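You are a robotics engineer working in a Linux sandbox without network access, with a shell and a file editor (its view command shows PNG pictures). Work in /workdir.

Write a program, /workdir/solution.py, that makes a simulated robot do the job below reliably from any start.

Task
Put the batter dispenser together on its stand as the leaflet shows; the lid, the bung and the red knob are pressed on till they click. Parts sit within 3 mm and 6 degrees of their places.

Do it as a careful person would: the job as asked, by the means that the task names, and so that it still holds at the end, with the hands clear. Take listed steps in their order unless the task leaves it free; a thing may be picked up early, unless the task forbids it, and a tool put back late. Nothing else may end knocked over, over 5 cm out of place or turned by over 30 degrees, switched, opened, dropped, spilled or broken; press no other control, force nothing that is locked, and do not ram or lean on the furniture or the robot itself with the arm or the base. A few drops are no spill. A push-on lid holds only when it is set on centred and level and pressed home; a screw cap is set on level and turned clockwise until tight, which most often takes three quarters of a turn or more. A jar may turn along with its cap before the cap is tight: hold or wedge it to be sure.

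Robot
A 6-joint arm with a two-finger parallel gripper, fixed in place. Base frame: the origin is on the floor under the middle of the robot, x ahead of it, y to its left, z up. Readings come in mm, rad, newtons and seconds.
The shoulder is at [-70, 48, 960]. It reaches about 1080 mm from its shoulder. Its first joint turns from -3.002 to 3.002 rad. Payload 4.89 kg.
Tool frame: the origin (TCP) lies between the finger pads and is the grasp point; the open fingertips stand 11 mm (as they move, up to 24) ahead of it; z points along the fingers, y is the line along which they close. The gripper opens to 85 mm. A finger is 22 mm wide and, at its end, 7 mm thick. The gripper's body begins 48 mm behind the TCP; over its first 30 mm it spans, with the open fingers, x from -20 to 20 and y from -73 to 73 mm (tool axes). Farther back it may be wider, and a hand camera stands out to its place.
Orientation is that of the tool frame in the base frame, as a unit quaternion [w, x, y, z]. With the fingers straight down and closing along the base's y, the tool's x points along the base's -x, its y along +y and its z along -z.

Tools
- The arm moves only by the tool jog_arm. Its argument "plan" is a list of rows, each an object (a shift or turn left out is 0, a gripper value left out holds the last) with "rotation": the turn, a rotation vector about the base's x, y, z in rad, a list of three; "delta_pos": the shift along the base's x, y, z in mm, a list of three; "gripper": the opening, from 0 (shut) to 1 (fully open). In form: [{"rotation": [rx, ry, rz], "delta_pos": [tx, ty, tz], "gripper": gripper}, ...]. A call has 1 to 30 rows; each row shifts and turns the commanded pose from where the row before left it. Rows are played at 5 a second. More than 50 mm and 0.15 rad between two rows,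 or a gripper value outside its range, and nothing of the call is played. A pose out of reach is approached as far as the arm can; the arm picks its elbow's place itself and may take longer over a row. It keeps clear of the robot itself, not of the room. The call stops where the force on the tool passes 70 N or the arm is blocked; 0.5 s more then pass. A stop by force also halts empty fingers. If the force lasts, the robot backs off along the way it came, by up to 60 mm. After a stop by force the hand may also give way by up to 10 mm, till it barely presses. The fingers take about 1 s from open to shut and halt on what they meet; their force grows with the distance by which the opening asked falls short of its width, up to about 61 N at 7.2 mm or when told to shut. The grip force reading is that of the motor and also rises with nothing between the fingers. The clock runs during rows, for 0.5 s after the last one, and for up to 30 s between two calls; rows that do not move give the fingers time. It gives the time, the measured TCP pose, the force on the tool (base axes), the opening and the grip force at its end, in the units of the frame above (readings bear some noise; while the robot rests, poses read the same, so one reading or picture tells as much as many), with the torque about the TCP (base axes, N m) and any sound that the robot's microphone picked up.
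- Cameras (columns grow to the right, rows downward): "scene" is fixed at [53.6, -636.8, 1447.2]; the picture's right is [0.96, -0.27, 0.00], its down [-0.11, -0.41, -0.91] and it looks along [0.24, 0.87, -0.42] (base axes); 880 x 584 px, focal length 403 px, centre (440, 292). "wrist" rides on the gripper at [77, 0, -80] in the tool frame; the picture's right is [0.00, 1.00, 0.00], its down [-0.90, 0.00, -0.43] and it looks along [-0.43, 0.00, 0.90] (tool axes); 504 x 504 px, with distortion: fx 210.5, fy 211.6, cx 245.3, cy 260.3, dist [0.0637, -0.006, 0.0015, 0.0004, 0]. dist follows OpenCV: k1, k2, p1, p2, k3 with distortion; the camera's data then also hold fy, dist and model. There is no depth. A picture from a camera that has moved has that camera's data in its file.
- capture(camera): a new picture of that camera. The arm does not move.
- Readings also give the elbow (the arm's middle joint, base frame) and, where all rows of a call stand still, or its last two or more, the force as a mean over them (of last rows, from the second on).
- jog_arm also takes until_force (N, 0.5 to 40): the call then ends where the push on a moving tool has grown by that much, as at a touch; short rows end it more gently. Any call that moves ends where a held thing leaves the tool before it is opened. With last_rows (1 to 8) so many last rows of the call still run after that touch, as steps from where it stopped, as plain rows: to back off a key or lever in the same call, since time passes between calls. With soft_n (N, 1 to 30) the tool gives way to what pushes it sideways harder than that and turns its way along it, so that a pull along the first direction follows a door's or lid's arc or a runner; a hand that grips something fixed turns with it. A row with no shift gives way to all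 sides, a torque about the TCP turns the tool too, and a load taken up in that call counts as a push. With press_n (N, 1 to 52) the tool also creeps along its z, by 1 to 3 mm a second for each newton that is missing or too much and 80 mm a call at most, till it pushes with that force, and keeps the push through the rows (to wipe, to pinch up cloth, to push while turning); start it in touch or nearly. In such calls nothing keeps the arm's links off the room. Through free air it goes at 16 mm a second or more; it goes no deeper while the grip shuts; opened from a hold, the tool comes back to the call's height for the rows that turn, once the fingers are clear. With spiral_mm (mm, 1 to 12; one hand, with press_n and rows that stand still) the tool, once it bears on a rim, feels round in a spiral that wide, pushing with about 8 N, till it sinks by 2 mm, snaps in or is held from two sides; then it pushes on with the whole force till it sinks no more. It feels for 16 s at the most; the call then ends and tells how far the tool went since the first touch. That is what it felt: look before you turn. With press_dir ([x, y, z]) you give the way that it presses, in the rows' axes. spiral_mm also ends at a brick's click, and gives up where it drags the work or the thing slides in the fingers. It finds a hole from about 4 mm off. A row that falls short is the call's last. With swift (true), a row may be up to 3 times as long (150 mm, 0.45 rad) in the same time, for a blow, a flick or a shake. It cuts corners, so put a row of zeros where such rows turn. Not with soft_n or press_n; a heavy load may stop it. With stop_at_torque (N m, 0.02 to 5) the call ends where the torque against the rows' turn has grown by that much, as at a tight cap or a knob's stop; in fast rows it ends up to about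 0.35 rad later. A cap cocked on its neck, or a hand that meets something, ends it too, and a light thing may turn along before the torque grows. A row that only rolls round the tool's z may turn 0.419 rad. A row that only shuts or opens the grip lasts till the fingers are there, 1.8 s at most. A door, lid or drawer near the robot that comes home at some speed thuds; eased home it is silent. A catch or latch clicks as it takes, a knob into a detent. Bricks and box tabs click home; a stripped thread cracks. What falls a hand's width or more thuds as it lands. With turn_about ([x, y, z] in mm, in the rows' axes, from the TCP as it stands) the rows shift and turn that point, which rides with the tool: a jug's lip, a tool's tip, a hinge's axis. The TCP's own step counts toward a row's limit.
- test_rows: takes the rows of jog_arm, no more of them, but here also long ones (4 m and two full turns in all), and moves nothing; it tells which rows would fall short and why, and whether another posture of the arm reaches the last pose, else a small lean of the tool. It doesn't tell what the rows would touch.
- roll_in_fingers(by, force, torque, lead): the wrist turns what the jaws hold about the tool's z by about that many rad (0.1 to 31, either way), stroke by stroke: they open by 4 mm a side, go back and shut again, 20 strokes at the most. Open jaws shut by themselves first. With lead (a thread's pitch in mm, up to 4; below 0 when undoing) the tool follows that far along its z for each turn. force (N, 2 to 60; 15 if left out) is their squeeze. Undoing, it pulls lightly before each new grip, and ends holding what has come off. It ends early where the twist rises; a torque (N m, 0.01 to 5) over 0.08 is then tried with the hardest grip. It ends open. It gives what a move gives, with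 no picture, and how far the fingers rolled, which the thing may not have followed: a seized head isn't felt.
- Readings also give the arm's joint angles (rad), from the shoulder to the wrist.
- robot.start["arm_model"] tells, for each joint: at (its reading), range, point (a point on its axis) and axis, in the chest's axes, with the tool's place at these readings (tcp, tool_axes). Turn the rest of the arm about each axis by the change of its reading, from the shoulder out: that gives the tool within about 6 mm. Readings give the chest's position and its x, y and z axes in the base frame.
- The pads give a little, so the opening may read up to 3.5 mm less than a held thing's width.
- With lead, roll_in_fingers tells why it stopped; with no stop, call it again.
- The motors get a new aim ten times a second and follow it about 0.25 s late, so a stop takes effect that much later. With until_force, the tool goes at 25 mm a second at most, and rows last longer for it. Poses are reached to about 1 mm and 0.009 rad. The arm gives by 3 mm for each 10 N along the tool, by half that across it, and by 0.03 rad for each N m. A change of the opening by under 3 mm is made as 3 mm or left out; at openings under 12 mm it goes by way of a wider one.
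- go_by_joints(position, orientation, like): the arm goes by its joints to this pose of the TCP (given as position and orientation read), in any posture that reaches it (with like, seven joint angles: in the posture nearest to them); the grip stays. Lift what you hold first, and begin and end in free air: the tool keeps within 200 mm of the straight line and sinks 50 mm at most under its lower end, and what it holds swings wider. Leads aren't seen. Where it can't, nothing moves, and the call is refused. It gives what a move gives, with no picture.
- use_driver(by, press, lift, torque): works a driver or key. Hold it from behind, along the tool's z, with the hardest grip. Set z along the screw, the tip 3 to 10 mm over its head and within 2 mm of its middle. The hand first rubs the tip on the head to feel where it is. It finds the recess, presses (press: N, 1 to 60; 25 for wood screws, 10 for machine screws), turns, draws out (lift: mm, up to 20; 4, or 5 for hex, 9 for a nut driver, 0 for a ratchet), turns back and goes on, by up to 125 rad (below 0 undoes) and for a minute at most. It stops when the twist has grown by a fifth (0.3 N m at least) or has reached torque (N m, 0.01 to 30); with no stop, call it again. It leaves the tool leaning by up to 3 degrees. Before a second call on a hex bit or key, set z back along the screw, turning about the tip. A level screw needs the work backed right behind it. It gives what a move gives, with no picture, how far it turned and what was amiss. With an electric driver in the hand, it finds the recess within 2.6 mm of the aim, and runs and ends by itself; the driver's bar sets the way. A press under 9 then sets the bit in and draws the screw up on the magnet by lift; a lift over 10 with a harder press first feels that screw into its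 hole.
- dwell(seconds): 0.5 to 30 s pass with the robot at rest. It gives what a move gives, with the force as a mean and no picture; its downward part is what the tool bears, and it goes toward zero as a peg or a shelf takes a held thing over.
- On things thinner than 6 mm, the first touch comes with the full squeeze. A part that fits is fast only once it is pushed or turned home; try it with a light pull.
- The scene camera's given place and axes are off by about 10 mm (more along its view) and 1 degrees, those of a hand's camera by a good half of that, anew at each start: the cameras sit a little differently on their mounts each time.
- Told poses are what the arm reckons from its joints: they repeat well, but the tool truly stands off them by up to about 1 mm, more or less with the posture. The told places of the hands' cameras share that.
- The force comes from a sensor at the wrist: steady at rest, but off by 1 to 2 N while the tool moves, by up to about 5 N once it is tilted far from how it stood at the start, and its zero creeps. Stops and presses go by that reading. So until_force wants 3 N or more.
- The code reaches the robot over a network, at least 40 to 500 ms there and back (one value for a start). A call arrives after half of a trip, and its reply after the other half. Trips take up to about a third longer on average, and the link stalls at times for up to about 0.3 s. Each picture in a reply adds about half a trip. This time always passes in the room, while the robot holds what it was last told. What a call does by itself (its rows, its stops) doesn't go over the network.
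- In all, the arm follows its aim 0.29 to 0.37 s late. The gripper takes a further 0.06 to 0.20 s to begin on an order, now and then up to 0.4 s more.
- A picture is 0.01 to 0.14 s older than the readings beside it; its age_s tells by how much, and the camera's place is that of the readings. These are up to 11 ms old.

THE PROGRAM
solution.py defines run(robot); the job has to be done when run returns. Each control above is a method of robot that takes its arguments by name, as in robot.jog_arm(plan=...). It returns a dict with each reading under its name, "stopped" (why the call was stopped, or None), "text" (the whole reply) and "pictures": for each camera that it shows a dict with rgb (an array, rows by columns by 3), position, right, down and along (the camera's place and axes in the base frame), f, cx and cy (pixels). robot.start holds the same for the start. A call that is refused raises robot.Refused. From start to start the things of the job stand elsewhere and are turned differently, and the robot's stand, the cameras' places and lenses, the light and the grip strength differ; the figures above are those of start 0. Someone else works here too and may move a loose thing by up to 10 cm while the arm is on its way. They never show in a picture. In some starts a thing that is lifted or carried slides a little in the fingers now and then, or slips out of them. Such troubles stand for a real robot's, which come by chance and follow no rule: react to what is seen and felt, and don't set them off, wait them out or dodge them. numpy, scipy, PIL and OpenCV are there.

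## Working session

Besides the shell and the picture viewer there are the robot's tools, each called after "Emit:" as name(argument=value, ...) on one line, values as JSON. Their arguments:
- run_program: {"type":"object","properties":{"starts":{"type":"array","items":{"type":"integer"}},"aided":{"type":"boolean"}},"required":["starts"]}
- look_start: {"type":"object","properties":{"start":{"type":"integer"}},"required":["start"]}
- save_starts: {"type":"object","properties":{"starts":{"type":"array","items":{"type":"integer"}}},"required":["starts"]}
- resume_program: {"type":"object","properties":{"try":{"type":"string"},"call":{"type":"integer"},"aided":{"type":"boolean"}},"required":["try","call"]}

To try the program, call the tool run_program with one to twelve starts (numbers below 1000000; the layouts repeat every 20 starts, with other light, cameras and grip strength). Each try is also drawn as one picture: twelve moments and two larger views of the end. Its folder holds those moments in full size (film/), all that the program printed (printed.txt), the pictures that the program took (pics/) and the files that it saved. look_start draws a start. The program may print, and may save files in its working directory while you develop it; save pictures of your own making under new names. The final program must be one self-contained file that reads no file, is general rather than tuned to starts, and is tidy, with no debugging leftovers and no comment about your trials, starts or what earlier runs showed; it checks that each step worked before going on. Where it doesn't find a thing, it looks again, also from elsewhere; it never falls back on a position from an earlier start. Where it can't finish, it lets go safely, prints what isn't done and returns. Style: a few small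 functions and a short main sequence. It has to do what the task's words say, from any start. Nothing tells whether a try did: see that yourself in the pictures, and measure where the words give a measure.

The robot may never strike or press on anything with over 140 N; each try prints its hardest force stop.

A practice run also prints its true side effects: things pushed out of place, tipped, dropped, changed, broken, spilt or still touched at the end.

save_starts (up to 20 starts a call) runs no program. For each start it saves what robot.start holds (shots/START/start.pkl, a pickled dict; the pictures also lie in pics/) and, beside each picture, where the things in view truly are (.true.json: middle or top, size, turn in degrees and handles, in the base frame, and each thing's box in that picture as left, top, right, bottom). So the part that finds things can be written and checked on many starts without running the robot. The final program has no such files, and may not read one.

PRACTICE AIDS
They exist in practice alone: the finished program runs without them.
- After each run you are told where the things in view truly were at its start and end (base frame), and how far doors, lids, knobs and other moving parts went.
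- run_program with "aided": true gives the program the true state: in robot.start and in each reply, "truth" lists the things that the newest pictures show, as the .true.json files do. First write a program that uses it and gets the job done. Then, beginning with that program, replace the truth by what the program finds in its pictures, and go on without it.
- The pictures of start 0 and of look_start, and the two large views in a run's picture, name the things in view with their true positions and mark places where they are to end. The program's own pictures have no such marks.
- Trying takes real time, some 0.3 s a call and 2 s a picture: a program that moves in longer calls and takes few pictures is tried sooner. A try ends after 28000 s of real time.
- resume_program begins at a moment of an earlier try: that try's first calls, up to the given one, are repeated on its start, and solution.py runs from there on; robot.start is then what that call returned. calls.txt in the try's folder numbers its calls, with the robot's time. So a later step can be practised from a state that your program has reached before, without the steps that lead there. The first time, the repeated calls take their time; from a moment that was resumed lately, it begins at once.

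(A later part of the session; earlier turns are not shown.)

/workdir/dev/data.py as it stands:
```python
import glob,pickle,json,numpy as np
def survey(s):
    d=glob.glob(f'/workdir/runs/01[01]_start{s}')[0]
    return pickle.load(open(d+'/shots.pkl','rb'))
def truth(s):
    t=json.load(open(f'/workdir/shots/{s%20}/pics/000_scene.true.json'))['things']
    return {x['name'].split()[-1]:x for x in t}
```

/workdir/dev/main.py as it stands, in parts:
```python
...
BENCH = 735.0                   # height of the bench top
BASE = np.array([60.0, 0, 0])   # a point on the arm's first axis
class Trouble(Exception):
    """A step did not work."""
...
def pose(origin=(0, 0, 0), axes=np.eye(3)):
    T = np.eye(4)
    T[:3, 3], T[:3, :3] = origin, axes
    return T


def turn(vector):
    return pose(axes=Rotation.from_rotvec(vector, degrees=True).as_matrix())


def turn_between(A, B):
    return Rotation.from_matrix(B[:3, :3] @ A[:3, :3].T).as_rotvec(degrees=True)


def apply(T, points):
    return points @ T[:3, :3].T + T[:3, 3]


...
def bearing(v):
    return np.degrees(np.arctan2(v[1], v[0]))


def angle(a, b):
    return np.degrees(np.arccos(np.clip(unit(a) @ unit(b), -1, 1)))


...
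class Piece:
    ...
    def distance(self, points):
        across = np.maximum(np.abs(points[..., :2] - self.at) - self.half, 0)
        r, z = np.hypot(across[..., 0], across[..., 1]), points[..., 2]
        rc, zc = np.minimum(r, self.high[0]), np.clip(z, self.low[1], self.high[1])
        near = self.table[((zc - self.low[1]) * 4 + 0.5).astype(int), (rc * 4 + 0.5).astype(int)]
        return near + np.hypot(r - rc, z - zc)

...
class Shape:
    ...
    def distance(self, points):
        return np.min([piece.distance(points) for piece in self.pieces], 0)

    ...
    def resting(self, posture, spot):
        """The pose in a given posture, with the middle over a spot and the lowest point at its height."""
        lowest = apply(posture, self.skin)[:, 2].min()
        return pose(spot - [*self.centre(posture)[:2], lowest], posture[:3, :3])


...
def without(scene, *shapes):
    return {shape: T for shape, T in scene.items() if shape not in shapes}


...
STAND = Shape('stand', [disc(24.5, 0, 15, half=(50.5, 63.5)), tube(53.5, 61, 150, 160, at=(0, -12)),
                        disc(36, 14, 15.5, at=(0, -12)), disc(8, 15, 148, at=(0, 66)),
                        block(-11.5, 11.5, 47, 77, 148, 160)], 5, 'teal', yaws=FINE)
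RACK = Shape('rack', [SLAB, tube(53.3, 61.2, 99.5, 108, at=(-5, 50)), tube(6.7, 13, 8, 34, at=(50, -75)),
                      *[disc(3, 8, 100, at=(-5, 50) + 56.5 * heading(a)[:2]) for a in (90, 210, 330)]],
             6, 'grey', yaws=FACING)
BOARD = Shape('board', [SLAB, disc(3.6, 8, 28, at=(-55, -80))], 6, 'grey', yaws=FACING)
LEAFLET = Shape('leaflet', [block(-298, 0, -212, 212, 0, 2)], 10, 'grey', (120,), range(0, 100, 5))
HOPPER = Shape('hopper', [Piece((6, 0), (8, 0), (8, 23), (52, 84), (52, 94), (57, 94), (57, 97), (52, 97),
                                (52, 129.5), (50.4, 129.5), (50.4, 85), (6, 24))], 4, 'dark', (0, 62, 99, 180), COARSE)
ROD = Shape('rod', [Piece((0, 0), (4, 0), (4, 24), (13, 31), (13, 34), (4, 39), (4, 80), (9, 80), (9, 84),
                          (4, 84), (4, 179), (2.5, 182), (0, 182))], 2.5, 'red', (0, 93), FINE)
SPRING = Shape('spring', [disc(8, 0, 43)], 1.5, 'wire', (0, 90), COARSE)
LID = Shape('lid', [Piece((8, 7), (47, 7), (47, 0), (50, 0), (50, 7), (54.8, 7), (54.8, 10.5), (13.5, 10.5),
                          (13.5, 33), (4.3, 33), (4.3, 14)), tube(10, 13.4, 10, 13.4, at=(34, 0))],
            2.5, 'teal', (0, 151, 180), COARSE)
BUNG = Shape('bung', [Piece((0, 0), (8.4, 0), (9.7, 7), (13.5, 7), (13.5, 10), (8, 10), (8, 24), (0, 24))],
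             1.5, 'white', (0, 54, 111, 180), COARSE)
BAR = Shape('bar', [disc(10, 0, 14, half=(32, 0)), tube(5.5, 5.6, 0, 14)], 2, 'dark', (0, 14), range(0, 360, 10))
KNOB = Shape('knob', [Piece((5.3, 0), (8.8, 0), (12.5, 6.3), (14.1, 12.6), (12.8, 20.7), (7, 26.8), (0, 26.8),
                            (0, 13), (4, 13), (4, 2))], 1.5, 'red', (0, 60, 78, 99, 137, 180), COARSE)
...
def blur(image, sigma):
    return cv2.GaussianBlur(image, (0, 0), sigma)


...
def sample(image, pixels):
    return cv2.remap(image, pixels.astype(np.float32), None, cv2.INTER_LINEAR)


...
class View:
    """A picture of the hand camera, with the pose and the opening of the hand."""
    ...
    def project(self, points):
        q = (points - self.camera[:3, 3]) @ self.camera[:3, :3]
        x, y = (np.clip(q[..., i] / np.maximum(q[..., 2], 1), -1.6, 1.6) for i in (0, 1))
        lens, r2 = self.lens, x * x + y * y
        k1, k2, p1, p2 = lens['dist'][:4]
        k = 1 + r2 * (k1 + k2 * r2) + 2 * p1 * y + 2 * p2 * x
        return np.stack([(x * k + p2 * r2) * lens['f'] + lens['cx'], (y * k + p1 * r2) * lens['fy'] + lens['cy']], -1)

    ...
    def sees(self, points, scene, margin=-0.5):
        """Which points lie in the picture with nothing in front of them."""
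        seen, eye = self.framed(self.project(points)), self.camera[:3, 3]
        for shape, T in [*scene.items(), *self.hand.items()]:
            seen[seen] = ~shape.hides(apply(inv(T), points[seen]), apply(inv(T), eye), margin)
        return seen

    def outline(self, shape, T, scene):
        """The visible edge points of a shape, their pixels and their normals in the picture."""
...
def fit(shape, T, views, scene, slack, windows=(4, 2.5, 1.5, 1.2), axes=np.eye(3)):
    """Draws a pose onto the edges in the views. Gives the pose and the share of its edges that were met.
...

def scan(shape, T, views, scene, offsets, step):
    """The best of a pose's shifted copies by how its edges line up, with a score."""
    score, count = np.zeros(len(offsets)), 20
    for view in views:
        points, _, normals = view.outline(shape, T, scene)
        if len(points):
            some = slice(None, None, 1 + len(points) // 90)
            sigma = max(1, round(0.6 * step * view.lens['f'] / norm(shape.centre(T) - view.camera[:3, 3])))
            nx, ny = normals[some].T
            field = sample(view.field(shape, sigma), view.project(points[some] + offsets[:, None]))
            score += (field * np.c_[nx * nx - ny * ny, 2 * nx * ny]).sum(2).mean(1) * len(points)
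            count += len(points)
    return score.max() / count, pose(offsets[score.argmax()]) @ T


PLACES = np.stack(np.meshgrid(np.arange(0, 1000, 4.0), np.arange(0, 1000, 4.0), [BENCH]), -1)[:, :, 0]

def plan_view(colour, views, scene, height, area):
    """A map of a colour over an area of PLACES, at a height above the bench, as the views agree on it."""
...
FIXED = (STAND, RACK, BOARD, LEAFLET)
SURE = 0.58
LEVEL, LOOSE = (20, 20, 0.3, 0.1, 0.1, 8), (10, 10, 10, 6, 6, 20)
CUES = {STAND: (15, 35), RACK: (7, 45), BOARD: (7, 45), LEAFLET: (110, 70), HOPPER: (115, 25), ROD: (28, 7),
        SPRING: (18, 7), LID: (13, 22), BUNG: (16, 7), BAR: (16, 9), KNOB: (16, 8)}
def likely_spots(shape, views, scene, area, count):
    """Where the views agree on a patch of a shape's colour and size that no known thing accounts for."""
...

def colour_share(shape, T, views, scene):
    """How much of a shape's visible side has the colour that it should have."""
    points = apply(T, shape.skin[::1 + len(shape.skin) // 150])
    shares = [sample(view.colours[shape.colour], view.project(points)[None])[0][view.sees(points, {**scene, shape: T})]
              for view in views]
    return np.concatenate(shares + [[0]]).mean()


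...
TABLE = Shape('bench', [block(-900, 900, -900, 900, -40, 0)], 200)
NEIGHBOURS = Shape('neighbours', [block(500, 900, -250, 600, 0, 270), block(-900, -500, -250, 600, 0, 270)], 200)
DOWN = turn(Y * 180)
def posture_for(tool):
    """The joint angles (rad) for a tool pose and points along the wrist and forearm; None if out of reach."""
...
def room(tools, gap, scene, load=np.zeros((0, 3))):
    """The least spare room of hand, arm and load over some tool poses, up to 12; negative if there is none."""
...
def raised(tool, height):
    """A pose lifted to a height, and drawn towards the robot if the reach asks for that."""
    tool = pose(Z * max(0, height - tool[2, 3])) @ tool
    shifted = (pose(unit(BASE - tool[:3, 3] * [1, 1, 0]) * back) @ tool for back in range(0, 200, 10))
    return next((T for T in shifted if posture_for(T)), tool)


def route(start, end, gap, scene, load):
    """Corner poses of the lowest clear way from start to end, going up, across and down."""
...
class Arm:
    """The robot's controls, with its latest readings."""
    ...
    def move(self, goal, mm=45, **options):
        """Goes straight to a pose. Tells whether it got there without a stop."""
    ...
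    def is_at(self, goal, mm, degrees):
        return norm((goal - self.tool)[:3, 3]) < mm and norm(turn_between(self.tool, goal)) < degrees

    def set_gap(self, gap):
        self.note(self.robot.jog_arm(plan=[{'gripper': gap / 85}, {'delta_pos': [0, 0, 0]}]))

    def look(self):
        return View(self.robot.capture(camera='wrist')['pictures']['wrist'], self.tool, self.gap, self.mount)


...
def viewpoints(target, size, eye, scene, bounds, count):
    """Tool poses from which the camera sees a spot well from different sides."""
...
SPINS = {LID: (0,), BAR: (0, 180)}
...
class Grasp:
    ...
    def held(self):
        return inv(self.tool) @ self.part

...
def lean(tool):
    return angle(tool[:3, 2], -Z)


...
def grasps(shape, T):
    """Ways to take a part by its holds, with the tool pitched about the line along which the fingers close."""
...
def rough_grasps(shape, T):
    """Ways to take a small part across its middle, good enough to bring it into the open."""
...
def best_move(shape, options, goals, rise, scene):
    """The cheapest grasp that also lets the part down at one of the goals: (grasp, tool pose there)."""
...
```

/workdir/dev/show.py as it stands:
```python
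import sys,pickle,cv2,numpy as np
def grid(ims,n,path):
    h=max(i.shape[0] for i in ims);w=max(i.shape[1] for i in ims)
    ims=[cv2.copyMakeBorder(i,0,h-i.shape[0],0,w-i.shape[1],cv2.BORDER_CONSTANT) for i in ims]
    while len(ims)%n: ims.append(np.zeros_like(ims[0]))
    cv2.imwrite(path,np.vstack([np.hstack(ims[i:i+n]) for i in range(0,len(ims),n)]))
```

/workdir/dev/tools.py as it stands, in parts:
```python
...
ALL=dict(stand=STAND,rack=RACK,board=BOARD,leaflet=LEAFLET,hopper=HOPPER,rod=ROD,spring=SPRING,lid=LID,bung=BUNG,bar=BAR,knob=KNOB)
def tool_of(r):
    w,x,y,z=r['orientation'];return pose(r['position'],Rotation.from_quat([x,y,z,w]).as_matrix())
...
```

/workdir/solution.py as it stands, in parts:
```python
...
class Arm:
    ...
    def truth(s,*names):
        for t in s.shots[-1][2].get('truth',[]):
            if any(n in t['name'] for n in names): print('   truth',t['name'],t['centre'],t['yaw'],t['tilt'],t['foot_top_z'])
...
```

```bash
cd /workdir && cat > dev/src/5_job.py <<'E'


# ---------------------------------------------------------------- the job

ORDER = (HOPPER, ROD, SPRING, LID, BUNG, BAR, KNOB)
CLICKS = (LID, BUNG, KNOB)
# Each part's place on the stand, how far above it the part is brought, and the most pitch of the tool there.
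SEATS = {HOPPER: ((0, -12, 66), 50, 62), ROD: ((0, -12, 67), 60, 62), SPRING: ((0, -12, 151), 108, 62),
         LID: ((0, -12, 189), 68, 27), BUNG: ((34, -12, 196), 22, 27), BAR: ((0, -12, 222), 36, 45),
         KNOB: ((0, -12, 236), 24, 17)}
# The tilts at which a toppled part is set down on its way to standing upright.
STEPS = {BUNG: (0, 10, 20), KNOB: (0, 10, 20, 78, 99), LID: (0, 15, 30), SPRING: (0,), BAR: (0, 20)}
# Survey poses: bearing and distance from the base, height, turn of the hand, outward lean.
SURVEY = ((76, 660, 1060, 0, 0), (64, 680, 1060, 70, 0), (50, 560, 1050, 0, 28), (50, 640, 1060, 0, 0),
          (36, 680, 1060, -70, 0), (20, 640, 1060, 0, 0))
FAIR = 0.42


class Job:
    def __init__(self, robot):
        self.arm, self.scene, self.done = Arm(robot), {}, []
        self.bounds, self.area = {TABLE: pose([500, 500, BENCH])}, np.ones(PLACES.shape[:2], bool)
        self.part, self.held = None, None

    # ---- moving

    def travel(self, goal, gap=None):
        """Takes the hand, with what it holds, to a pose by a clear way."""
        arm = self.arm
        load = apply(self.held, self.part.skin[::3]) if self.part else np.zeros((0, 3))
        for corner in route(arm.tool, goal, max(arm.gap, gap or 0), {**self.scene, **self.bounds}, load):
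            if not arm.is_at(corner, 1, 0.5) and not (arm.move(corner) and arm.is_at(corner, 8, 4)):
                raise Trouble(f'the arm stopped on its way ({arm.stopped})')
        if gap:
            arm.set_gap(gap)

    def settle(self, goal):
        """Takes out what is left of the error in the hand's pose."""
        if not self.arm.is_at(goal, 0.4, 0.4):
            self.arm.move(goal, 5, until_force=8)

    # ---- finding things

    def survey(self, attempt=0):
        """Pictures of the whole work area, from other places at each attempt."""
        views = []
        for side, out, height, roll, tilt in SURVEY:
            aim = turn(Z * (side + (0, -7, 7)[attempt % 3]))
            self.travel(pose(BASE) @ aim @ pose([out + 50 * (attempt % 3), 0, height]) @ turn(Y * -tilt)
                        @ turn(Z * (roll + (0, 60, -60)[attempt % 3])) @ DOWN, 85 if self.arm.gap < 80 else None)
            views.append(self.arm.look())
        return views

    def look_at(self, shape, T, count=4):
        """Close pictures of a thing from all round."""
        bounds = {**self.bounds, TABLE: pose(Z * 45) @ self.bounds[TABLE], shape: T}
        tools = viewpoints(shape.centre(T), norm(shape.half), self.arm.eye, without(self.scene, shape), bounds, count)
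        if len(tools) < 2:
            raise Trouble(f'no clear view of the {shape.name}')
        views = []
        for tool in tools[::1 if posture_for(self.arm.tool)[0][3] < 0 else -1]:
            self.travel(tool, 85 if self.arm.gap < 80 else None)
            views.append(self.arm.look())
        return views

    def find(self, shape, views, enough=0.3, area=True):
        """Looks for a thing in some pictures of the work area, and in fresh ones if it is not in those."""
        for attempt in range(1, 4):
            T, merit = search(shape, views, self.scene, self.area & area)
            if merit > enough:
                self.scene[shape] = T
                return
            views += self.survey(attempt)
        raise Trouble(f'the {shape.name} was not found')

    def take_stock(self):
        """Finds everything on the bench, and measures the camera's mount on the stand."""
        arm, scene = self.arm, self.scene
        arm.move(raised(arm.tool, 1060))
        views = self.survey()
        self.find(STAND, views)
        self.calibrate(views)
        wood = np.argwhere(blur(plan_view('wood', views, {}, 0, self.area), 2) > 0.4)[:, ::-1].astype(np.int32)
        self.area = cv2.fillConvexPoly(np.zeros(self.area.shape, np.uint8), cv2.convexHull(wood), 1) > 0
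        self.area &= norm(PLACES - scene[STAND][:3, 3], axis=-1) < 490
        self.find(LEAFLET, views)
        self.area &= distance(PLACES, {LEAFLET: scene[LEAFLET] @ pose(Z * 200)}, 300) > 215
        self.find(HOPPER, views)
        self.find(ROD, views, 0.25)
        self.calibrate(views + self.look_at(STAND, scene[STAND]))
        for shape in (RACK, BOARD, HOPPER, ROD, LID, KNOB, BAR, BUNG, SPRING):
            self.find(shape, views)
        self.bounds[NEIGHBOURS] = pose(scene[STAND][:3, 3]) @ turn(Z * bearing((scene[BOARD] - scene[RACK])[:3, 3]))

    def calibrate(self, views):
        slack = (20, 20, 1.5, 0.1, 0.1, 8, 8, 8, 8, 0.7, 0.7, 0.7)
        self.scene[STAND], _ = fit(STAND, self.scene[STAND], views, self.scene, slack, (9, 7, 5, 4, 2.5, 1.5, 1.2))
        self.arm.mount = inv(views[0].told) @ views[0].camera
        self.bounds[TABLE] = pose(self.scene[STAND][:3, 3])

    def recheck(self, shape, views):
        """Fits a thing anew, or seeks it near by if it is not where it was. Gives how far it has moved."""
        old = self.scene[shape]
        T, merit = fit(shape, old, views, self.scene, LEVEL if shape in FIXED else LOOSE)
        if merit < FAIR:
            T, merit = search(shape, views, self.scene, self.area & near(shape.centre(old), 130))
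        if merit < FAIR:
            del self.scene[shape]
            return np.inf
        self.scene[shape] = T
        return norm(shape.centre(T) - shape.centre(old))

    def check_others(self, shape, views):
        """Follows up the things round a part that are in plain view. Tells whether all were in place."""
        steady, centre = True, shape.centre(self.scene[shape])
        for other, T in without(self.scene, shape, LEAFLET, *self.done).items():
            if distance(centre[None], {other: T}, 150)[0] < 150 and share_seen(other, T, views, self.scene) > 0.6:
                if fit(other, T, views, self.scene, TIGHT)[1] < 0.25:
                    steady &= self.recheck(other, views) < 5
        return steady

    def locate(self, shape):
        """Gets a part's exact pose from close pictures, following it if it has been moved."""
        elsewhere = np.ones_like(self.area)
        for attempt in range(6):
            if shape not in self.scene:
                self.find(shape, self.survey(attempt), 0.25, elsewhere)
            guess = self.scene[shape]
            views = self.look_at(shape, guess)
            results = [search(shape, views, self.scene, self.area & near(shape.centre(guess), 130))]
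            results.append(refit(shape, guess, views, self.scene))
            T, merit = max(results, key=lambda result: result[1])
            if merit < FAIR:
                del self.scene[shape]
                elsewhere &= ~near(shape.centre(guess), 15)
                continue
            self.scene[shape] = T
            self.check_others(shape, views)
            if norm(shape.centre(T) - shape.centre(guess)) < 35:
                return
        raise Trouble(f'the {shape.name} was not found')

    # ---- handling

    def seat(self, shape):
        """The pose in which a part belongs."""
        return self.scene[STAND] @ pose(SEATS[shape][0])

    def plan(self, shape):
        """Gives a grasp, the tool's pose at the far end and whether that is the part's seat.

        A part that cannot go straight to its seat is turned further upright or brought into the open.
        """
        T, scene, (_, rise, most) = self.scene[shape], {**self.scene, **self.bounds}, SEATS[shape]
        options, spots = list(grasps(shape, T)), list(free_spots(without(scene, shape)))
        seats = [self.seat(shape) @ turn(Z * spin) for spin in SPINS.get(shape, range(0, 360, 15))]
        direct = [g for g in options if g.pitch < most and (lean(g.tool) < 47 or shape not in STEPS)]
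        if move := best_move(shape, direct, lambda g: [seat @ inv(g.held) for seat in seats], rise, scene):
            return *move, True

        def spot_goals(posture):
            parts = [shape.resting(turn(Z * yaw) @ posture, spot) for spot in spots for yaw in range(0, 360, 30)]
            return lambda g: [pose(Z * 0.5) @ part @ inv(g.held) for part in parts]
        for tilt in STEPS.get(shape, ()):
            if tilt < angle(T[:3, 2], Z) - 25:
                if move := best_move(shape, options, spot_goals(turn(Y * tilt)), 45, scene):
                    return *move, False
        if move := best_move(shape, rough_grasps(shape, T), spot_goals(pose(axes=T[:3, :3])), 45, scene):
            return *move, False
        raise Trouble(f'no way to take the {shape.name}')

    def pick(self, shape, grasp):
        arm = self.arm
        self.travel(grasp.hover, grasp.opening)
        self.settle(grasp.hover)
        views = [arm.look()]
        T, met = fit(shape, self.scene[shape], views, self.scene, TIGHT)
        if met < 0.25 or norm(shape.centre(T) - shape.centre(self.scene[shape])) > 2.5 or not self.check_others(shape, views):
            raise Trouble(f'things have moved round the {shape.name}')
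        if not arm.move(grasp.tool, 4, until_force=7) and not arm.is_at(grasp.tool, 2, 3):
            arm.move(grasp.hover, 10)
            raise Trouble(f'the fingers met something on the way to the {shape.name}')
        arm.set_gap(0)
        if not -4.5 < arm.gap - grasp.width < 4 or arm.gap < 1:
            arm.set_gap(grasp.opening)
            arm.move(grasp.hover, 10)
            raise Trouble(f'the fingers missed the {shape.name}')
        self.part, self.held = shape, inv(arm.tool) @ grasp.part
        self.held[1, 3] = grasp.held[1, 3]
        del self.scene[shape]
        arm.move(grasp.hover, 10)
        self.check_hold()

    def check_hold(self):
        """Makes sure that the part is still in the fingers and measures how it sits there."""
        arm, shape = self.arm, self.part
        if arm.gap < 1:
            self.part = None
            raise Trouble(f'the {shape.name} slipped out')
        view = arm.look()
        tries = [fit(shape, arm.tool @ self.held, [view], {}, IN_HAND, windows, arm.tool[:3, :3])
                 for windows in ((3, 2, 1.5, 1.2), (12, 8, 5, 3, 2, 1.5, 1.2))]
        T, met = tries[tries[1][1] > tries[0][1] + 0.05]
        if met > 0.25:
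            self.held = inv(arm.tool) @ T
        return view

    def release(self, rise=45):
        """Takes the load off the fingers, opens them and draws the hand up."""
        arm = self.arm
        for _ in range(3):
            if arm.force[2] > 4:
                arm.move(pose(Z * min(0.3 * (arm.force[2] - 2), 15)) @ arm.tool, 4)
        self.scene[self.part], self.part = arm.tool @ self.held, None
        arm.set_gap(arm.gap + 10)
        arm.move(pose(Z * rise) @ arm.tool, 15)

    def set_down(self, tool):
        """Puts the held part down on a board."""
        self.travel(pose(Z * 45) @ tool)
        self.check_hold()
        lowest = apply(tool @ self.held, self.part.skin)[:, 2].min() - self.scene[BOARD][2, 3] - 8
        self.arm.move(pose(Z * (6 - lowest)) @ tool, 10)
        self.arm.move(pose(Z * (-1.5 - lowest)) @ tool, 1.5, until_force=3.5)
        self.release()

    def insert(self, shape, tool):
        """Brings the held part over its seat, lowers it and presses it home if it is one that clicks."""
        arm, rise = self.arm, SEATS[shape][1]
        self.travel(pose(Z * rise) @ tool)
        for attempt in range(3):
            self.check_hold()
            tool = aimed(shape, self.seat(shape), arm.tool @ self.held) @ inv(self.held)
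            self.settle(pose(Z * rise) @ tool)
            arm.move(pose(Z * (1 if shape is SPRING else -2)) @ tool, 3, until_force=5)
            short = (arm.tool - tool)[2, 3]
            if short < (13 if shape is KNOB else 7 if shape in CLICKS else 3.5):
                break
            arm.move(pose(Z * rise) @ tool, 10)
        else:
            raise Trouble(f'the {shape.name} does not go in')
        clicked = shape not in CLICKS or self.press(tool)
        self.release(rise)
        if not clicked:
            raise Trouble(f'the {shape.name} did not click')

    def press(self, tool):
        """Pushes down, harder if need be, until a click is heard."""
        arm = self.arm
        for force in (38, 14):
            arm.move(pose(Z * -18) @ pose([*tool[:2, 3], arm.tool[2, 3]], tool[:3, :3]), 2.5, until_force=force)
            if 'snap' in arm.heard or 'click' in arm.heard:
                return True
        return False

    def inspect(self, shape):
        """Checks in close pictures that a part sits in its place."""
        views = self.look_at(shape, self.seat(shape), 3)
        self.scene[STAND], _ = fit(STAND, self.scene[STAND], views, self.scene, (2, 2, 0.3, 0.1, 0.1, 1))
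        seat = aimed(shape, self.seat(shape), self.scene[shape])
        T, met = fit(shape, seat, views, self.scene, (3, 3, 3, 2, 2, 4))
        self.scene[shape] = T
        if met < 0.25 or norm(shape.centre(T) - shape.centre(seat)) > 3 or norm(turn_between(seat, T)) > 5:
            raise Trouble(f'the {shape.name} does not sit in its place')

    def assemble(self, shape):
        """Gets one part into its place. Tells whether that worked."""
        for _ in range(9):
            try:
                self.locate(shape)
                grasp, tool, final = self.plan(shape)
                self.pick(shape, grasp)
                if not final:
                    self.set_down(tool)
                    continue
                self.insert(shape, tool)
                self.inspect(shape)
                self.done.append(shape)
                return True
            except Trouble as trouble:
                print(trouble)
                self.put_aside()
        return False

    def put_aside(self):
        """Sets down what the hand holds on a free spot."""
        if self.part:
            shape, scene = self.part, {**self.scene, **self.bounds}
            posture = pose(axes=(self.arm.tool @ self.held)[:3, :3])
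            tools = (shape.resting(turn(Z * yaw) @ posture, spot) @ inv(self.held)
                     for spot in free_spots(scene, 6) for yaw in range(0, 360, 30))
            self.set_down(next(T for T in tools if room([T, pose(Z * 45) @ T], self.arm.gap + 10, scene) >= 0))


def aimed(shape, seat, now):
    """The seat, spun to the one of its like poses that is nearest to the part's present pose."""
    spins = SPINS.get(shape, np.arange(0, 360, 1.0))
    return min((seat @ turn(Z * spin) for spin in spins), key=lambda T: -np.trace(T[:3, :3].T @ now[:3, :3]))


def run(robot):
    job = Job(robot)
    try:
        job.take_stock()
        for part in ORDER:
            if not job.assemble(part):
                break
    except (Trouble, robot.Refused) as trouble:
        print(trouble)
    left = [part.name for part in ORDER if part not in job.done]
    print('Not in place: ' + ', '.join(left) if left else 'The dispenser is put together.')
E
python - <<'E'
p='/workdir/dev/src/3_search.py';s=open(p).read()
a=s.index("def colour_share")
s=s[:a]+'''def near(point, radius):
    return norm(PLACES[..., :2] - point[:2], axis=-1) < radius


def share_seen(shape, T, views, scene):
    """How much of a shape lies in the best of some views with nothing else in front of it."""
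    return max(view.sees(apply(T, shape.skin[::15]), without(scene, shape)).mean() for view in views)


def refit(shape, T, views, scene, windows=(4, 2.5, 1.5, 1.2)):
    """Fits a shape and rates the result by its edges and its colour."""
    T, met = fit(shape, T, views, scene, LEVEL if shape in FIXED else LOOSE, windows)
    points = apply(T, shape.skin[::1 + len(shape.skin) // 150])
    shares = [sample(view.colours[shape.colour], view.project(points)[None])[0][view.sees(points, {**scene, shape: T})]
              for view in views]
    share = np.concatenate(shares + [[0]]).mean()
    return T, met * (min(1, 1.15 * share) if shape is SPRING else min(1, 0.4 + 2 * share))


def search(shape, views, scene, area):
    """Tries a shape in all its postures at the likeliest spots. Gives the best pose and its merit."""
    (height, size), step = CUES[shape], float(np.clip(norm(shape.half) / 13, 2.5, 9))
    grid = step * np.arange(-round(1.5 * size / step), round(1.5 * size / step) + 1)
    offsets = np.array(list(product(grid, grid, (0,) if shape in FIXED else (0, 7, 14))))
    scene, found = without(scene, shape), [(None, 0.0)]
    for spot in likely_spots(shape, views, scene, area, 5):
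        around = spot + Z * height + np.r_[np.eye(3), -np.eye(3)] * size
        best = sorted(views, key=lambda v: norm(v.camera[:3, 3] - spot) / (0.1 + v.sees(around, scene).mean()))[:4]
        guesses = [scan(shape, shape.resting(posture, spot), best, offsets, step) for posture in shape.postures]
        for _, T in sorted(guesses, key=lambda guess: -guess[0])[:4]:
            found.append(refit(shape, T, best, scene, (2 * step ** 0.8, 4, 2.5, 1.5, 1.2)))
        if max(merit for _, merit in found) > SURE:
            break
    return max(found, key=lambda result: result[1])
'''
s=s.replace("SURE = 0.58\nLEVEL, LOOSE = (20, 20, 0.3, 0.1, 0.1, 8), (10, 10, 10, 6, 6, 20)","SURE = 0.58\nLEVEL, LOOSE = (20, 20, 0.5, 0.1, 0.1, 8), (10, 10, 10, 6, 6, 20)\nTIGHT, IN_HAND = (1, 1, 0.3, 0.5, 0.5, 0.5), (1.5, 0.3, 1.5, 0.7, 3, 1.5)")
open(p,'w').write(s)
p='/workdir/dev/src/2_vision.py';s=open(p).read()
s=s.replace("def scan(shape, T, views, scene, offsets, step):","def scan(shape, T, views, offsets, step):").replace("        points, _, normals = view.outline(shape, T, scene)\n        if len(points):\n            some","        points, _, normals = view.outline(shape, T, {})\n        if len(points):\n            some")
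s=s.replace("np.arange(0, 1000, 4.0), np.arange(0, 1000, 4.0)","np.arange(-40, 1120, 4.0), np.arange(-40, 1120, 4.0)")
open(p,'w').write(s)
E
cat > dev/debug_tail.py <<'E'


# ======== development only ========
import pickle as _pk, time as _time, traceback as _tb
_LOG, _EV = [], []
def _d(s, T): return 'None' if T is None else f"{s.centre(T).round(1).tolist()} tilt {angle(T[:3,2],Z):.1f} yaw {bearing(T[:3,0]):.1f}"
class _Rec:
    def __init__(s, r): s.r, s.start, s.Refused, s.t, s.truth = r, r.start, r.Refused, 0, {}
    def __getattr__(s, n):
        def call(**k):
            o = getattr(s.r, n)(**k); _LOG.append((n, k, {a: b for a, b in o.items() if a != 'text'})); s.t = o.get('time', s.t)
            if o.get('stopped') or o.get('heard') or 'until_force' in k:
                print(f"      #{len(_LOG)} t{s.t} {o['position']} F{o['wrist_force']} gap {o['finger_gap']} {str(o.get('stopped') or '')[:40]} {o.get('heard') or ''}")
            if 'truth' in o: s.truth = {x['name'].split()[-1]: x for x in o['truth']}
            return o
        return call
def _wrap(name):
    f = getattr(Job, name)
    def g(self, *a, **k):
        t0 = _time.process_time(); n0 = len(_LOG); sh = a[0] if a and isinstance(a[0], Shape) else self.part
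        before = self.held
        try: r = f(self, *a, **k)
        finally:
            _EV.append(dict(name=name, shape=sh and sh.name, n0=n0, n1=len(_LOG), mount=self.arm.mount, held=self.held, part=self.part and self.part.name, tool=self.arm.tool,
                            scene={s.name: T for s, T in self.scene.items()}, bounds={s.name: T for s, T in self.bounds.items()}, area=np.packbits(self.area), done=[s.name for s in self.done]))
        msg = ''
        if name in ('locate', 'inspect', 'find', 'recheck') and sh in self.scene:
            msg = _d(sh, self.scene[sh]); t = self.arm.robot.truth.get(sh.name)
            if t and name != 'find': msg += f" | true {t['centre']} {t['tilt']} {t['yaw']}"
            if name == 'inspect': msg += f" off {(inv(self.seat(sh)) @ self.scene[sh])[:3,3].round(1)}"
        if name == 'calibrate': msg = f"{self.arm.mount[:3,3].round(2)} {turn_between(np.eye(4), self.arm.mount).round(2)} {_d(STAND, self.scene[STAND])}"
        if name == 'plan': msg = f"final {r[2]} cost {r[0].cost:.0f} pitch {r[0].pitch:.0f} lean {lean(r[0].tool):.0f}->{lean(r[1]):.0f} w{r[0].width:.0f}/{r[0].opening:.0f} to {r[1][:3,3].round()} tilt {angle((r[1] @ r[0].held)[:3,2], Z):.0f}"
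        if name == 'check_hold': msg = f"slide {(sh.centre(self.held) - sh.centre(before)).round(1)} {turn_between(before, self.held).round(1)} gap {self.arm.gap}"
        print(f"{name} {sh.name if sh else ''} #{len(_LOG)} {msg} m={_M[-3:]} [{_time.process_time() - t0:.0f}s]"); _M.clear()
        return r
    setattr(Job, name, g)
_M = []
def _merit(name):
    f = globals()[name]
    def g(*a, **k):
        n = len(_M); r = f(*a, **k); del _M[n:]; _M.append(f'{name[0]}{a[0].name[:2]}{r[1]*100:.0f}'); return r
    globals()[name] = g
for _n in ('fit', 'refit', 'search'): _merit(_n)
for _n in ('locate', 'inspect', 'find', 'calibrate', 'plan', 'check_hold', 'recheck', 'pick', 'insert', 'set_down'): _wrap(_n)
_run = run
def run(robot):
    rec = _Rec(robot)
    try: _run(rec)
    except Exception: print(_tb.format_exc())
    _pk.dump((robot.start, _LOG, _EV), open('log.pkl', 'wb'))
    print('\n' * 40 + f'end t={rec.t} calls={len(_LOG)} cpu={_time.process_time():.0f}')
E
cat > dev/build.sh <<'E'
#!/bin/bash
cd /workdir; cat dev/src/*.py > dev/main.py
if [ "$1" = clean ]; then cp dev/main.py solution.py; else cat dev/main.py dev/debug_tail.py > solution.py; fi
python -c "import solution" && wc -l solution.py
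E
chmod +x dev/build.sh; dev/build.sh
```

```text
1045 solution.py
```

Emit:
run_program(starts=[43], aided=true)

```text
start 43: the program ran to its end; ended at 185 s after 63 calls; force stops 0; side effects: dispenser hopper is still touched; picture: runs/012_start43/film.png
truly, at the start (base frame, mm): dispenser stand middle [581.0, 535.0, 815.0], turned 121.0 degrees; batter hopper middle [429.0, 711.0, 814.0], turned -42.0 degrees; valve rod middle [387.0, 581.0, 834.0], turned -42.0 degrees; valve spring middle [619.0, 266.0, 764.0], turned -5.0 degrees; lifting bar middle [379.0, 642.0, 750.0], turned -41.0 degrees; hopper lid middle [781.0, 319.0, 759.0], turned 100.0 degrees; filler bung middle [686.0, 250.0, 755.0], turned -49.0 degrees; red rod knob middle [592.0, 334.0, 756.0], turned -76.0 degrees; grey prep board middle [400.0, 671.0, 789.0], turned -42.0 degrees
truly, at the end (base frame, mm): dispenser stand middle [581.0, 535.0, 815.0], turned 121.0 degrees; batter hopper middle [429.0, 711.0, 857.0], turned -41.0 degrees; valve rod middle [386.0, 582.0, 834.0], turned -42.0 degrees; valve spring middle [619.0, 266.0, 764.0], turned -5.0 degrees; lifting bar middle [379.0, 642.0, 750.0], turned -41.0 degrees; hopper lid middle [781.0, 319.0, 759.0], turned 100.0 degrees; filler bung middle [686.0, 250.0, 755.0], turned -49.0 degrees; red rod knob middle [592.0, 334.0, 756.0], turned -76.0 degrees; grey prep board middle [399.0, 671.0, 789.0], turned -42.0 degrees; leaflet middle [775.0, 733.0, 868.0], turned -47.0 degrees; pump collar middle [209.0, 1007.0, 744.0], turned -45.0 degrees; yellow pump head middle [282.0, 1075.0, 747.0], turned -33.0 degrees
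find stand #16 [581.8, 535.1, 815.7] tilt 0.2 yaw 120.6 m=['sst38'] [9s]
calibrate  #16 [ 0.62 -4.52  7.95] [-0.27 -0.21  0.32] [580.7, 534.6, 815.9] tilt 0.1 yaw 120.8 m=['fst68'] [0s]
find leaflet #16 [761.3, 719.9, 865.3] tilt 120.0 yaw -136.8 m=['sle82'] [2s]
find hopper #16 [429.1, 710.1, 813.3] tilt 1.9 yaw 0.4 m=['sho55'] [4s]
find rod #16 [386.6, 581.4, 834.7] tilt 0.2 yaw 0.1 m=['sro53'] [1s]
calibrate  #26 [ 0.66 -4.28  8.26] [-0.21 -0.2   0.3 ] [580.6, 534.7, 815.4] tilt 0.1 yaw 120.7 m=['fst66'] [1s]
find rack #26 [399.3, 670.7, 789.3] tilt 0.0 yaw -42.0 m=['sra63'] [5s]
find board #26 [713.9, 347.5, 749.2] tilt 0.0 yaw -48.7 m=['sbo70'] [1s]
find hopper #26 [428.9, 710.1, 812.9] tilt 1.9 yaw 0.3 m=['sho61'] [3s]
find rod #26 [386.6, 581.5, 834.5] tilt 0.2 yaw 0.1 m=['sro56'] [2s]
find lid #26 [782.0, 319.1, 759.8] tilt 0.7 yaw 100.6 m=['sli57'] [5s]
find knob #26 [592.6, 333.9, 757.1] tilt 3.5 yaw 0.6 m=['skn86'] [1s]
find bar #26 [379.3, 641.5, 750.7] tilt 1.0 yaw -41.7 m=['sba78'] [1s]
find bung #26 [686.3, 250.1, 756.0] tilt 3.5 yaw 0.1 m=['sbu71'] [2s]
find spring #43 [619.6, 264.7, 763.3] tilt 3.5 yaw -0.2 m=['ssp18', 'ssp31'] [6s]
locate hopper #54 [429.3, 710.9, 812.9] tilt 0.5 yaw -0.2 | true [429.0, 711.0, 814.0] 0 -42.0 m=['fro65', 'fra63', 'fba64'] [5s]
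plan hopper #54 final True cost 0 pitch 0 lean 0->0 w3/17 to [554. 577. 937.] tilt 0 m=[] [1s]
      #58 t176.4 [382.8, 689.0, 927.3] F[-0.8, 0.2, -0.5] gap 17.2  
      #60 t180.5 [382.6, 690.5, 884.4] F[-0.7, 0.1, -0.1] gap 17.2  
Traceback (most recent call last):
  File "solution.py", line 1042, in run
    try: _run(rec)
         ~~~~^^^^^
  File "solution.py", line 989, in run
    if not job.assemble(part):
           ~~~~~~~~~~~~^^^^^^
  File "solution.py", line 955, in assemble
    self.pick(shape, grasp)
    ~~~~~~~~~^^^^^^^^^^^^^^
  File "solution.py", line 1016, in g
    try: r = f(self, *a, **k)
             ~^^^^^^^^^^^^^^^
  File "solution.py", line 875, in pick
    self.check_hold()
    ~~~~~~~~~~~~~~~^^
  File "solution.py", line 1016, in g
    try: r = f(self, *a, **k)
             ~^^^^^^^^^^^^^^^
  File "solution.py", line 886, in check_hold
    T, met = tries[tries[1][1] > tries[0][1] + 0.05]
             ~~~~~^^^^^^^^^^^^^^^^^^^^^^^^^^^^^^^^^^
TypeError: list indices must be integers or slices, not numpy.bool









































end t=184.7 calls=63 cpu=51
```

```bash
cd /workdir && ls runs/012_start43 && wc -l dev/src/*.py && sed -i 's/T, met = tries\[tries\[1\]\[1\] > tries\[0\]\[1\] + 0.05\]/T, met = tries[1] if tries[1][1] > tries[0][1] + 0.05 else tries[0]/' dev/src/5_job.py && python - <<'E'
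p='/workdir/dev/debug_tail.py';s=open(p).read()
s=s.replace("_LOG, _EV = [], []","_LOG, _EV, _TXT, _print = [], [], [], print\ndef print(*a): _TXT.append(' '.join(map(str, a)))")
s=s.replace("""    print('\\n' * 40 + f'end t={rec.t} calls={len(_LOG)} cpu={_time.process_time():.0f}')""","""    print(f'end t={rec.t} calls={len(_LOG)} cpu={_time.process_time():.0f}')
    open('dbg.txt', 'w').write('\\n'.join(_TXT) + '\\n'); _print(_TXT[-2][-200:], _TXT[-1])""")
open(p,'w').write(s)
E
cat >> dev/tools.py <<'E'
def load(run):
    return pickle.load(open(glob.glob(f'/workdir/runs/{run}*/log.pkl')[-1],'rb'))
def log_views(LOG,n0,n1,mount):
    out=[];r=None
    for i,(n,k,o) in enumerate(LOG[:n1]):
        if 'position' in o: r=o
        if n=='capture' and i>=n0: out.append(View(o['pictures']['wrist'],tool_of(r),r['finger_gap'],mount))
    return out
def scene_of(ev): return {ALL[k]:v for k,v in ev['scene'].items()}
E
cat > tmp/c.py <<'E'
import sys;sys.path.insert(0,'dev')
from tools import *
st,LOG,EV=load(sys.argv[1]);C=tool_of(st)
for i,(n,k,o) in enumerate(LOG):
    if n!='jog_arm': continue
    for r in k['plan']:
        C=pose(C[:3,3]+r.get('delta_pos',[0,0,0]),turn(np.degrees(r.get('rotation',[0,0,0])))[:3,:3]@C[:3,:3])
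    T=tool_of(o)
    if i>25: print(i+1,len(k['plan']),(T-C)[:3,3].round(1),turn_between(C,T).round(2),o['stopped'])
E
python tmp/c.py 012
```

```text
calls.txt
film
film.png
log.pkl
pics
printed.txt
solution.py
  226 dev/src/1_shapes.py
  160 dev/src/2_vision.py
   58 dev/src/3_search.py
  239 dev/src/4_arm.py
  311 dev/src/5_job.py
  994 total
27 30 [-4.  -1.2  2.4] [-0.07  0.17  0.06] None
28 1 [-3.8 -1.4  2.3] [ 0.03  0.12 -0.1 ] None
29 2 [-3.8 -2.   1.9] [-0.01 -0.24 -0.18] None
31 12 [-3.8 -2.5  2. ] [ 0.19 -0.02  0.16] None
33 17 [-4.8 -1.7  2.2] [-0.14  0.08  0.17] None
34 2 [-5.  -1.2  2.4] [-0.23  0.39  0.25] None
36 5 [-4.6 -1.7  2.2] [-0.26 -0.03 -0.  ] None
37 2 [-5.  -2.2  1.8] [-0.1  -0.02  0.24] None
39 12 [-4.6 -2.2  1.2] [0.2  0.13 0.12] None
41 12 [-4.9 -2.7  2.6] [0.08 0.15 0.04] None
42 2 [-5.2 -3.1  2.9] [ 0.14  0.06 -0.05] None
44 19 [-6.  -3.2  1.8] [-0.04  0.15 -0.21] None
45 2 [-5.4 -2.8  2.3] [-0.19 -0.17  0.1 ] None
47 18 [-4.2 -3.3  2.5] [-0.15 -0.11  0.16] None
48 2 [-4.9 -3.3  2.6] [ 0.07 -0.12  0.21] None
50 27 [-5.2 -3.2  3. ] [ 0.02 -0.05  0.15] None
52 15 [-5.3 -3.   1.4] [-0.04  0.05 -0.17] None
53 2 [-5.6 -2.5  2.3] [-0.04  0.06  0.11] None
55 27 [-5.1 -3.6  1.1] [-0.31 -0.   -0.15] None
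56 2 [-5.  -4.2  1.3] [-0.11 -0.18 -0.11] None
57 2 [-4.7 -3.4  1.6] [-0.11 -0.18 -0.11] None
58 2 [-4.8 -4.2  0.6] [-0.31  0.3  -0.07] None
60 12 [-5.  -3.5  1.6] [-0.11  0.12 -0.03] None
61 2 [-5.  -3.6  1.7] [-0.15  0.28 -0.03] None
62 6 [-4.4 -3.4  1.1] [-0.08  0.32  0.01] None
```

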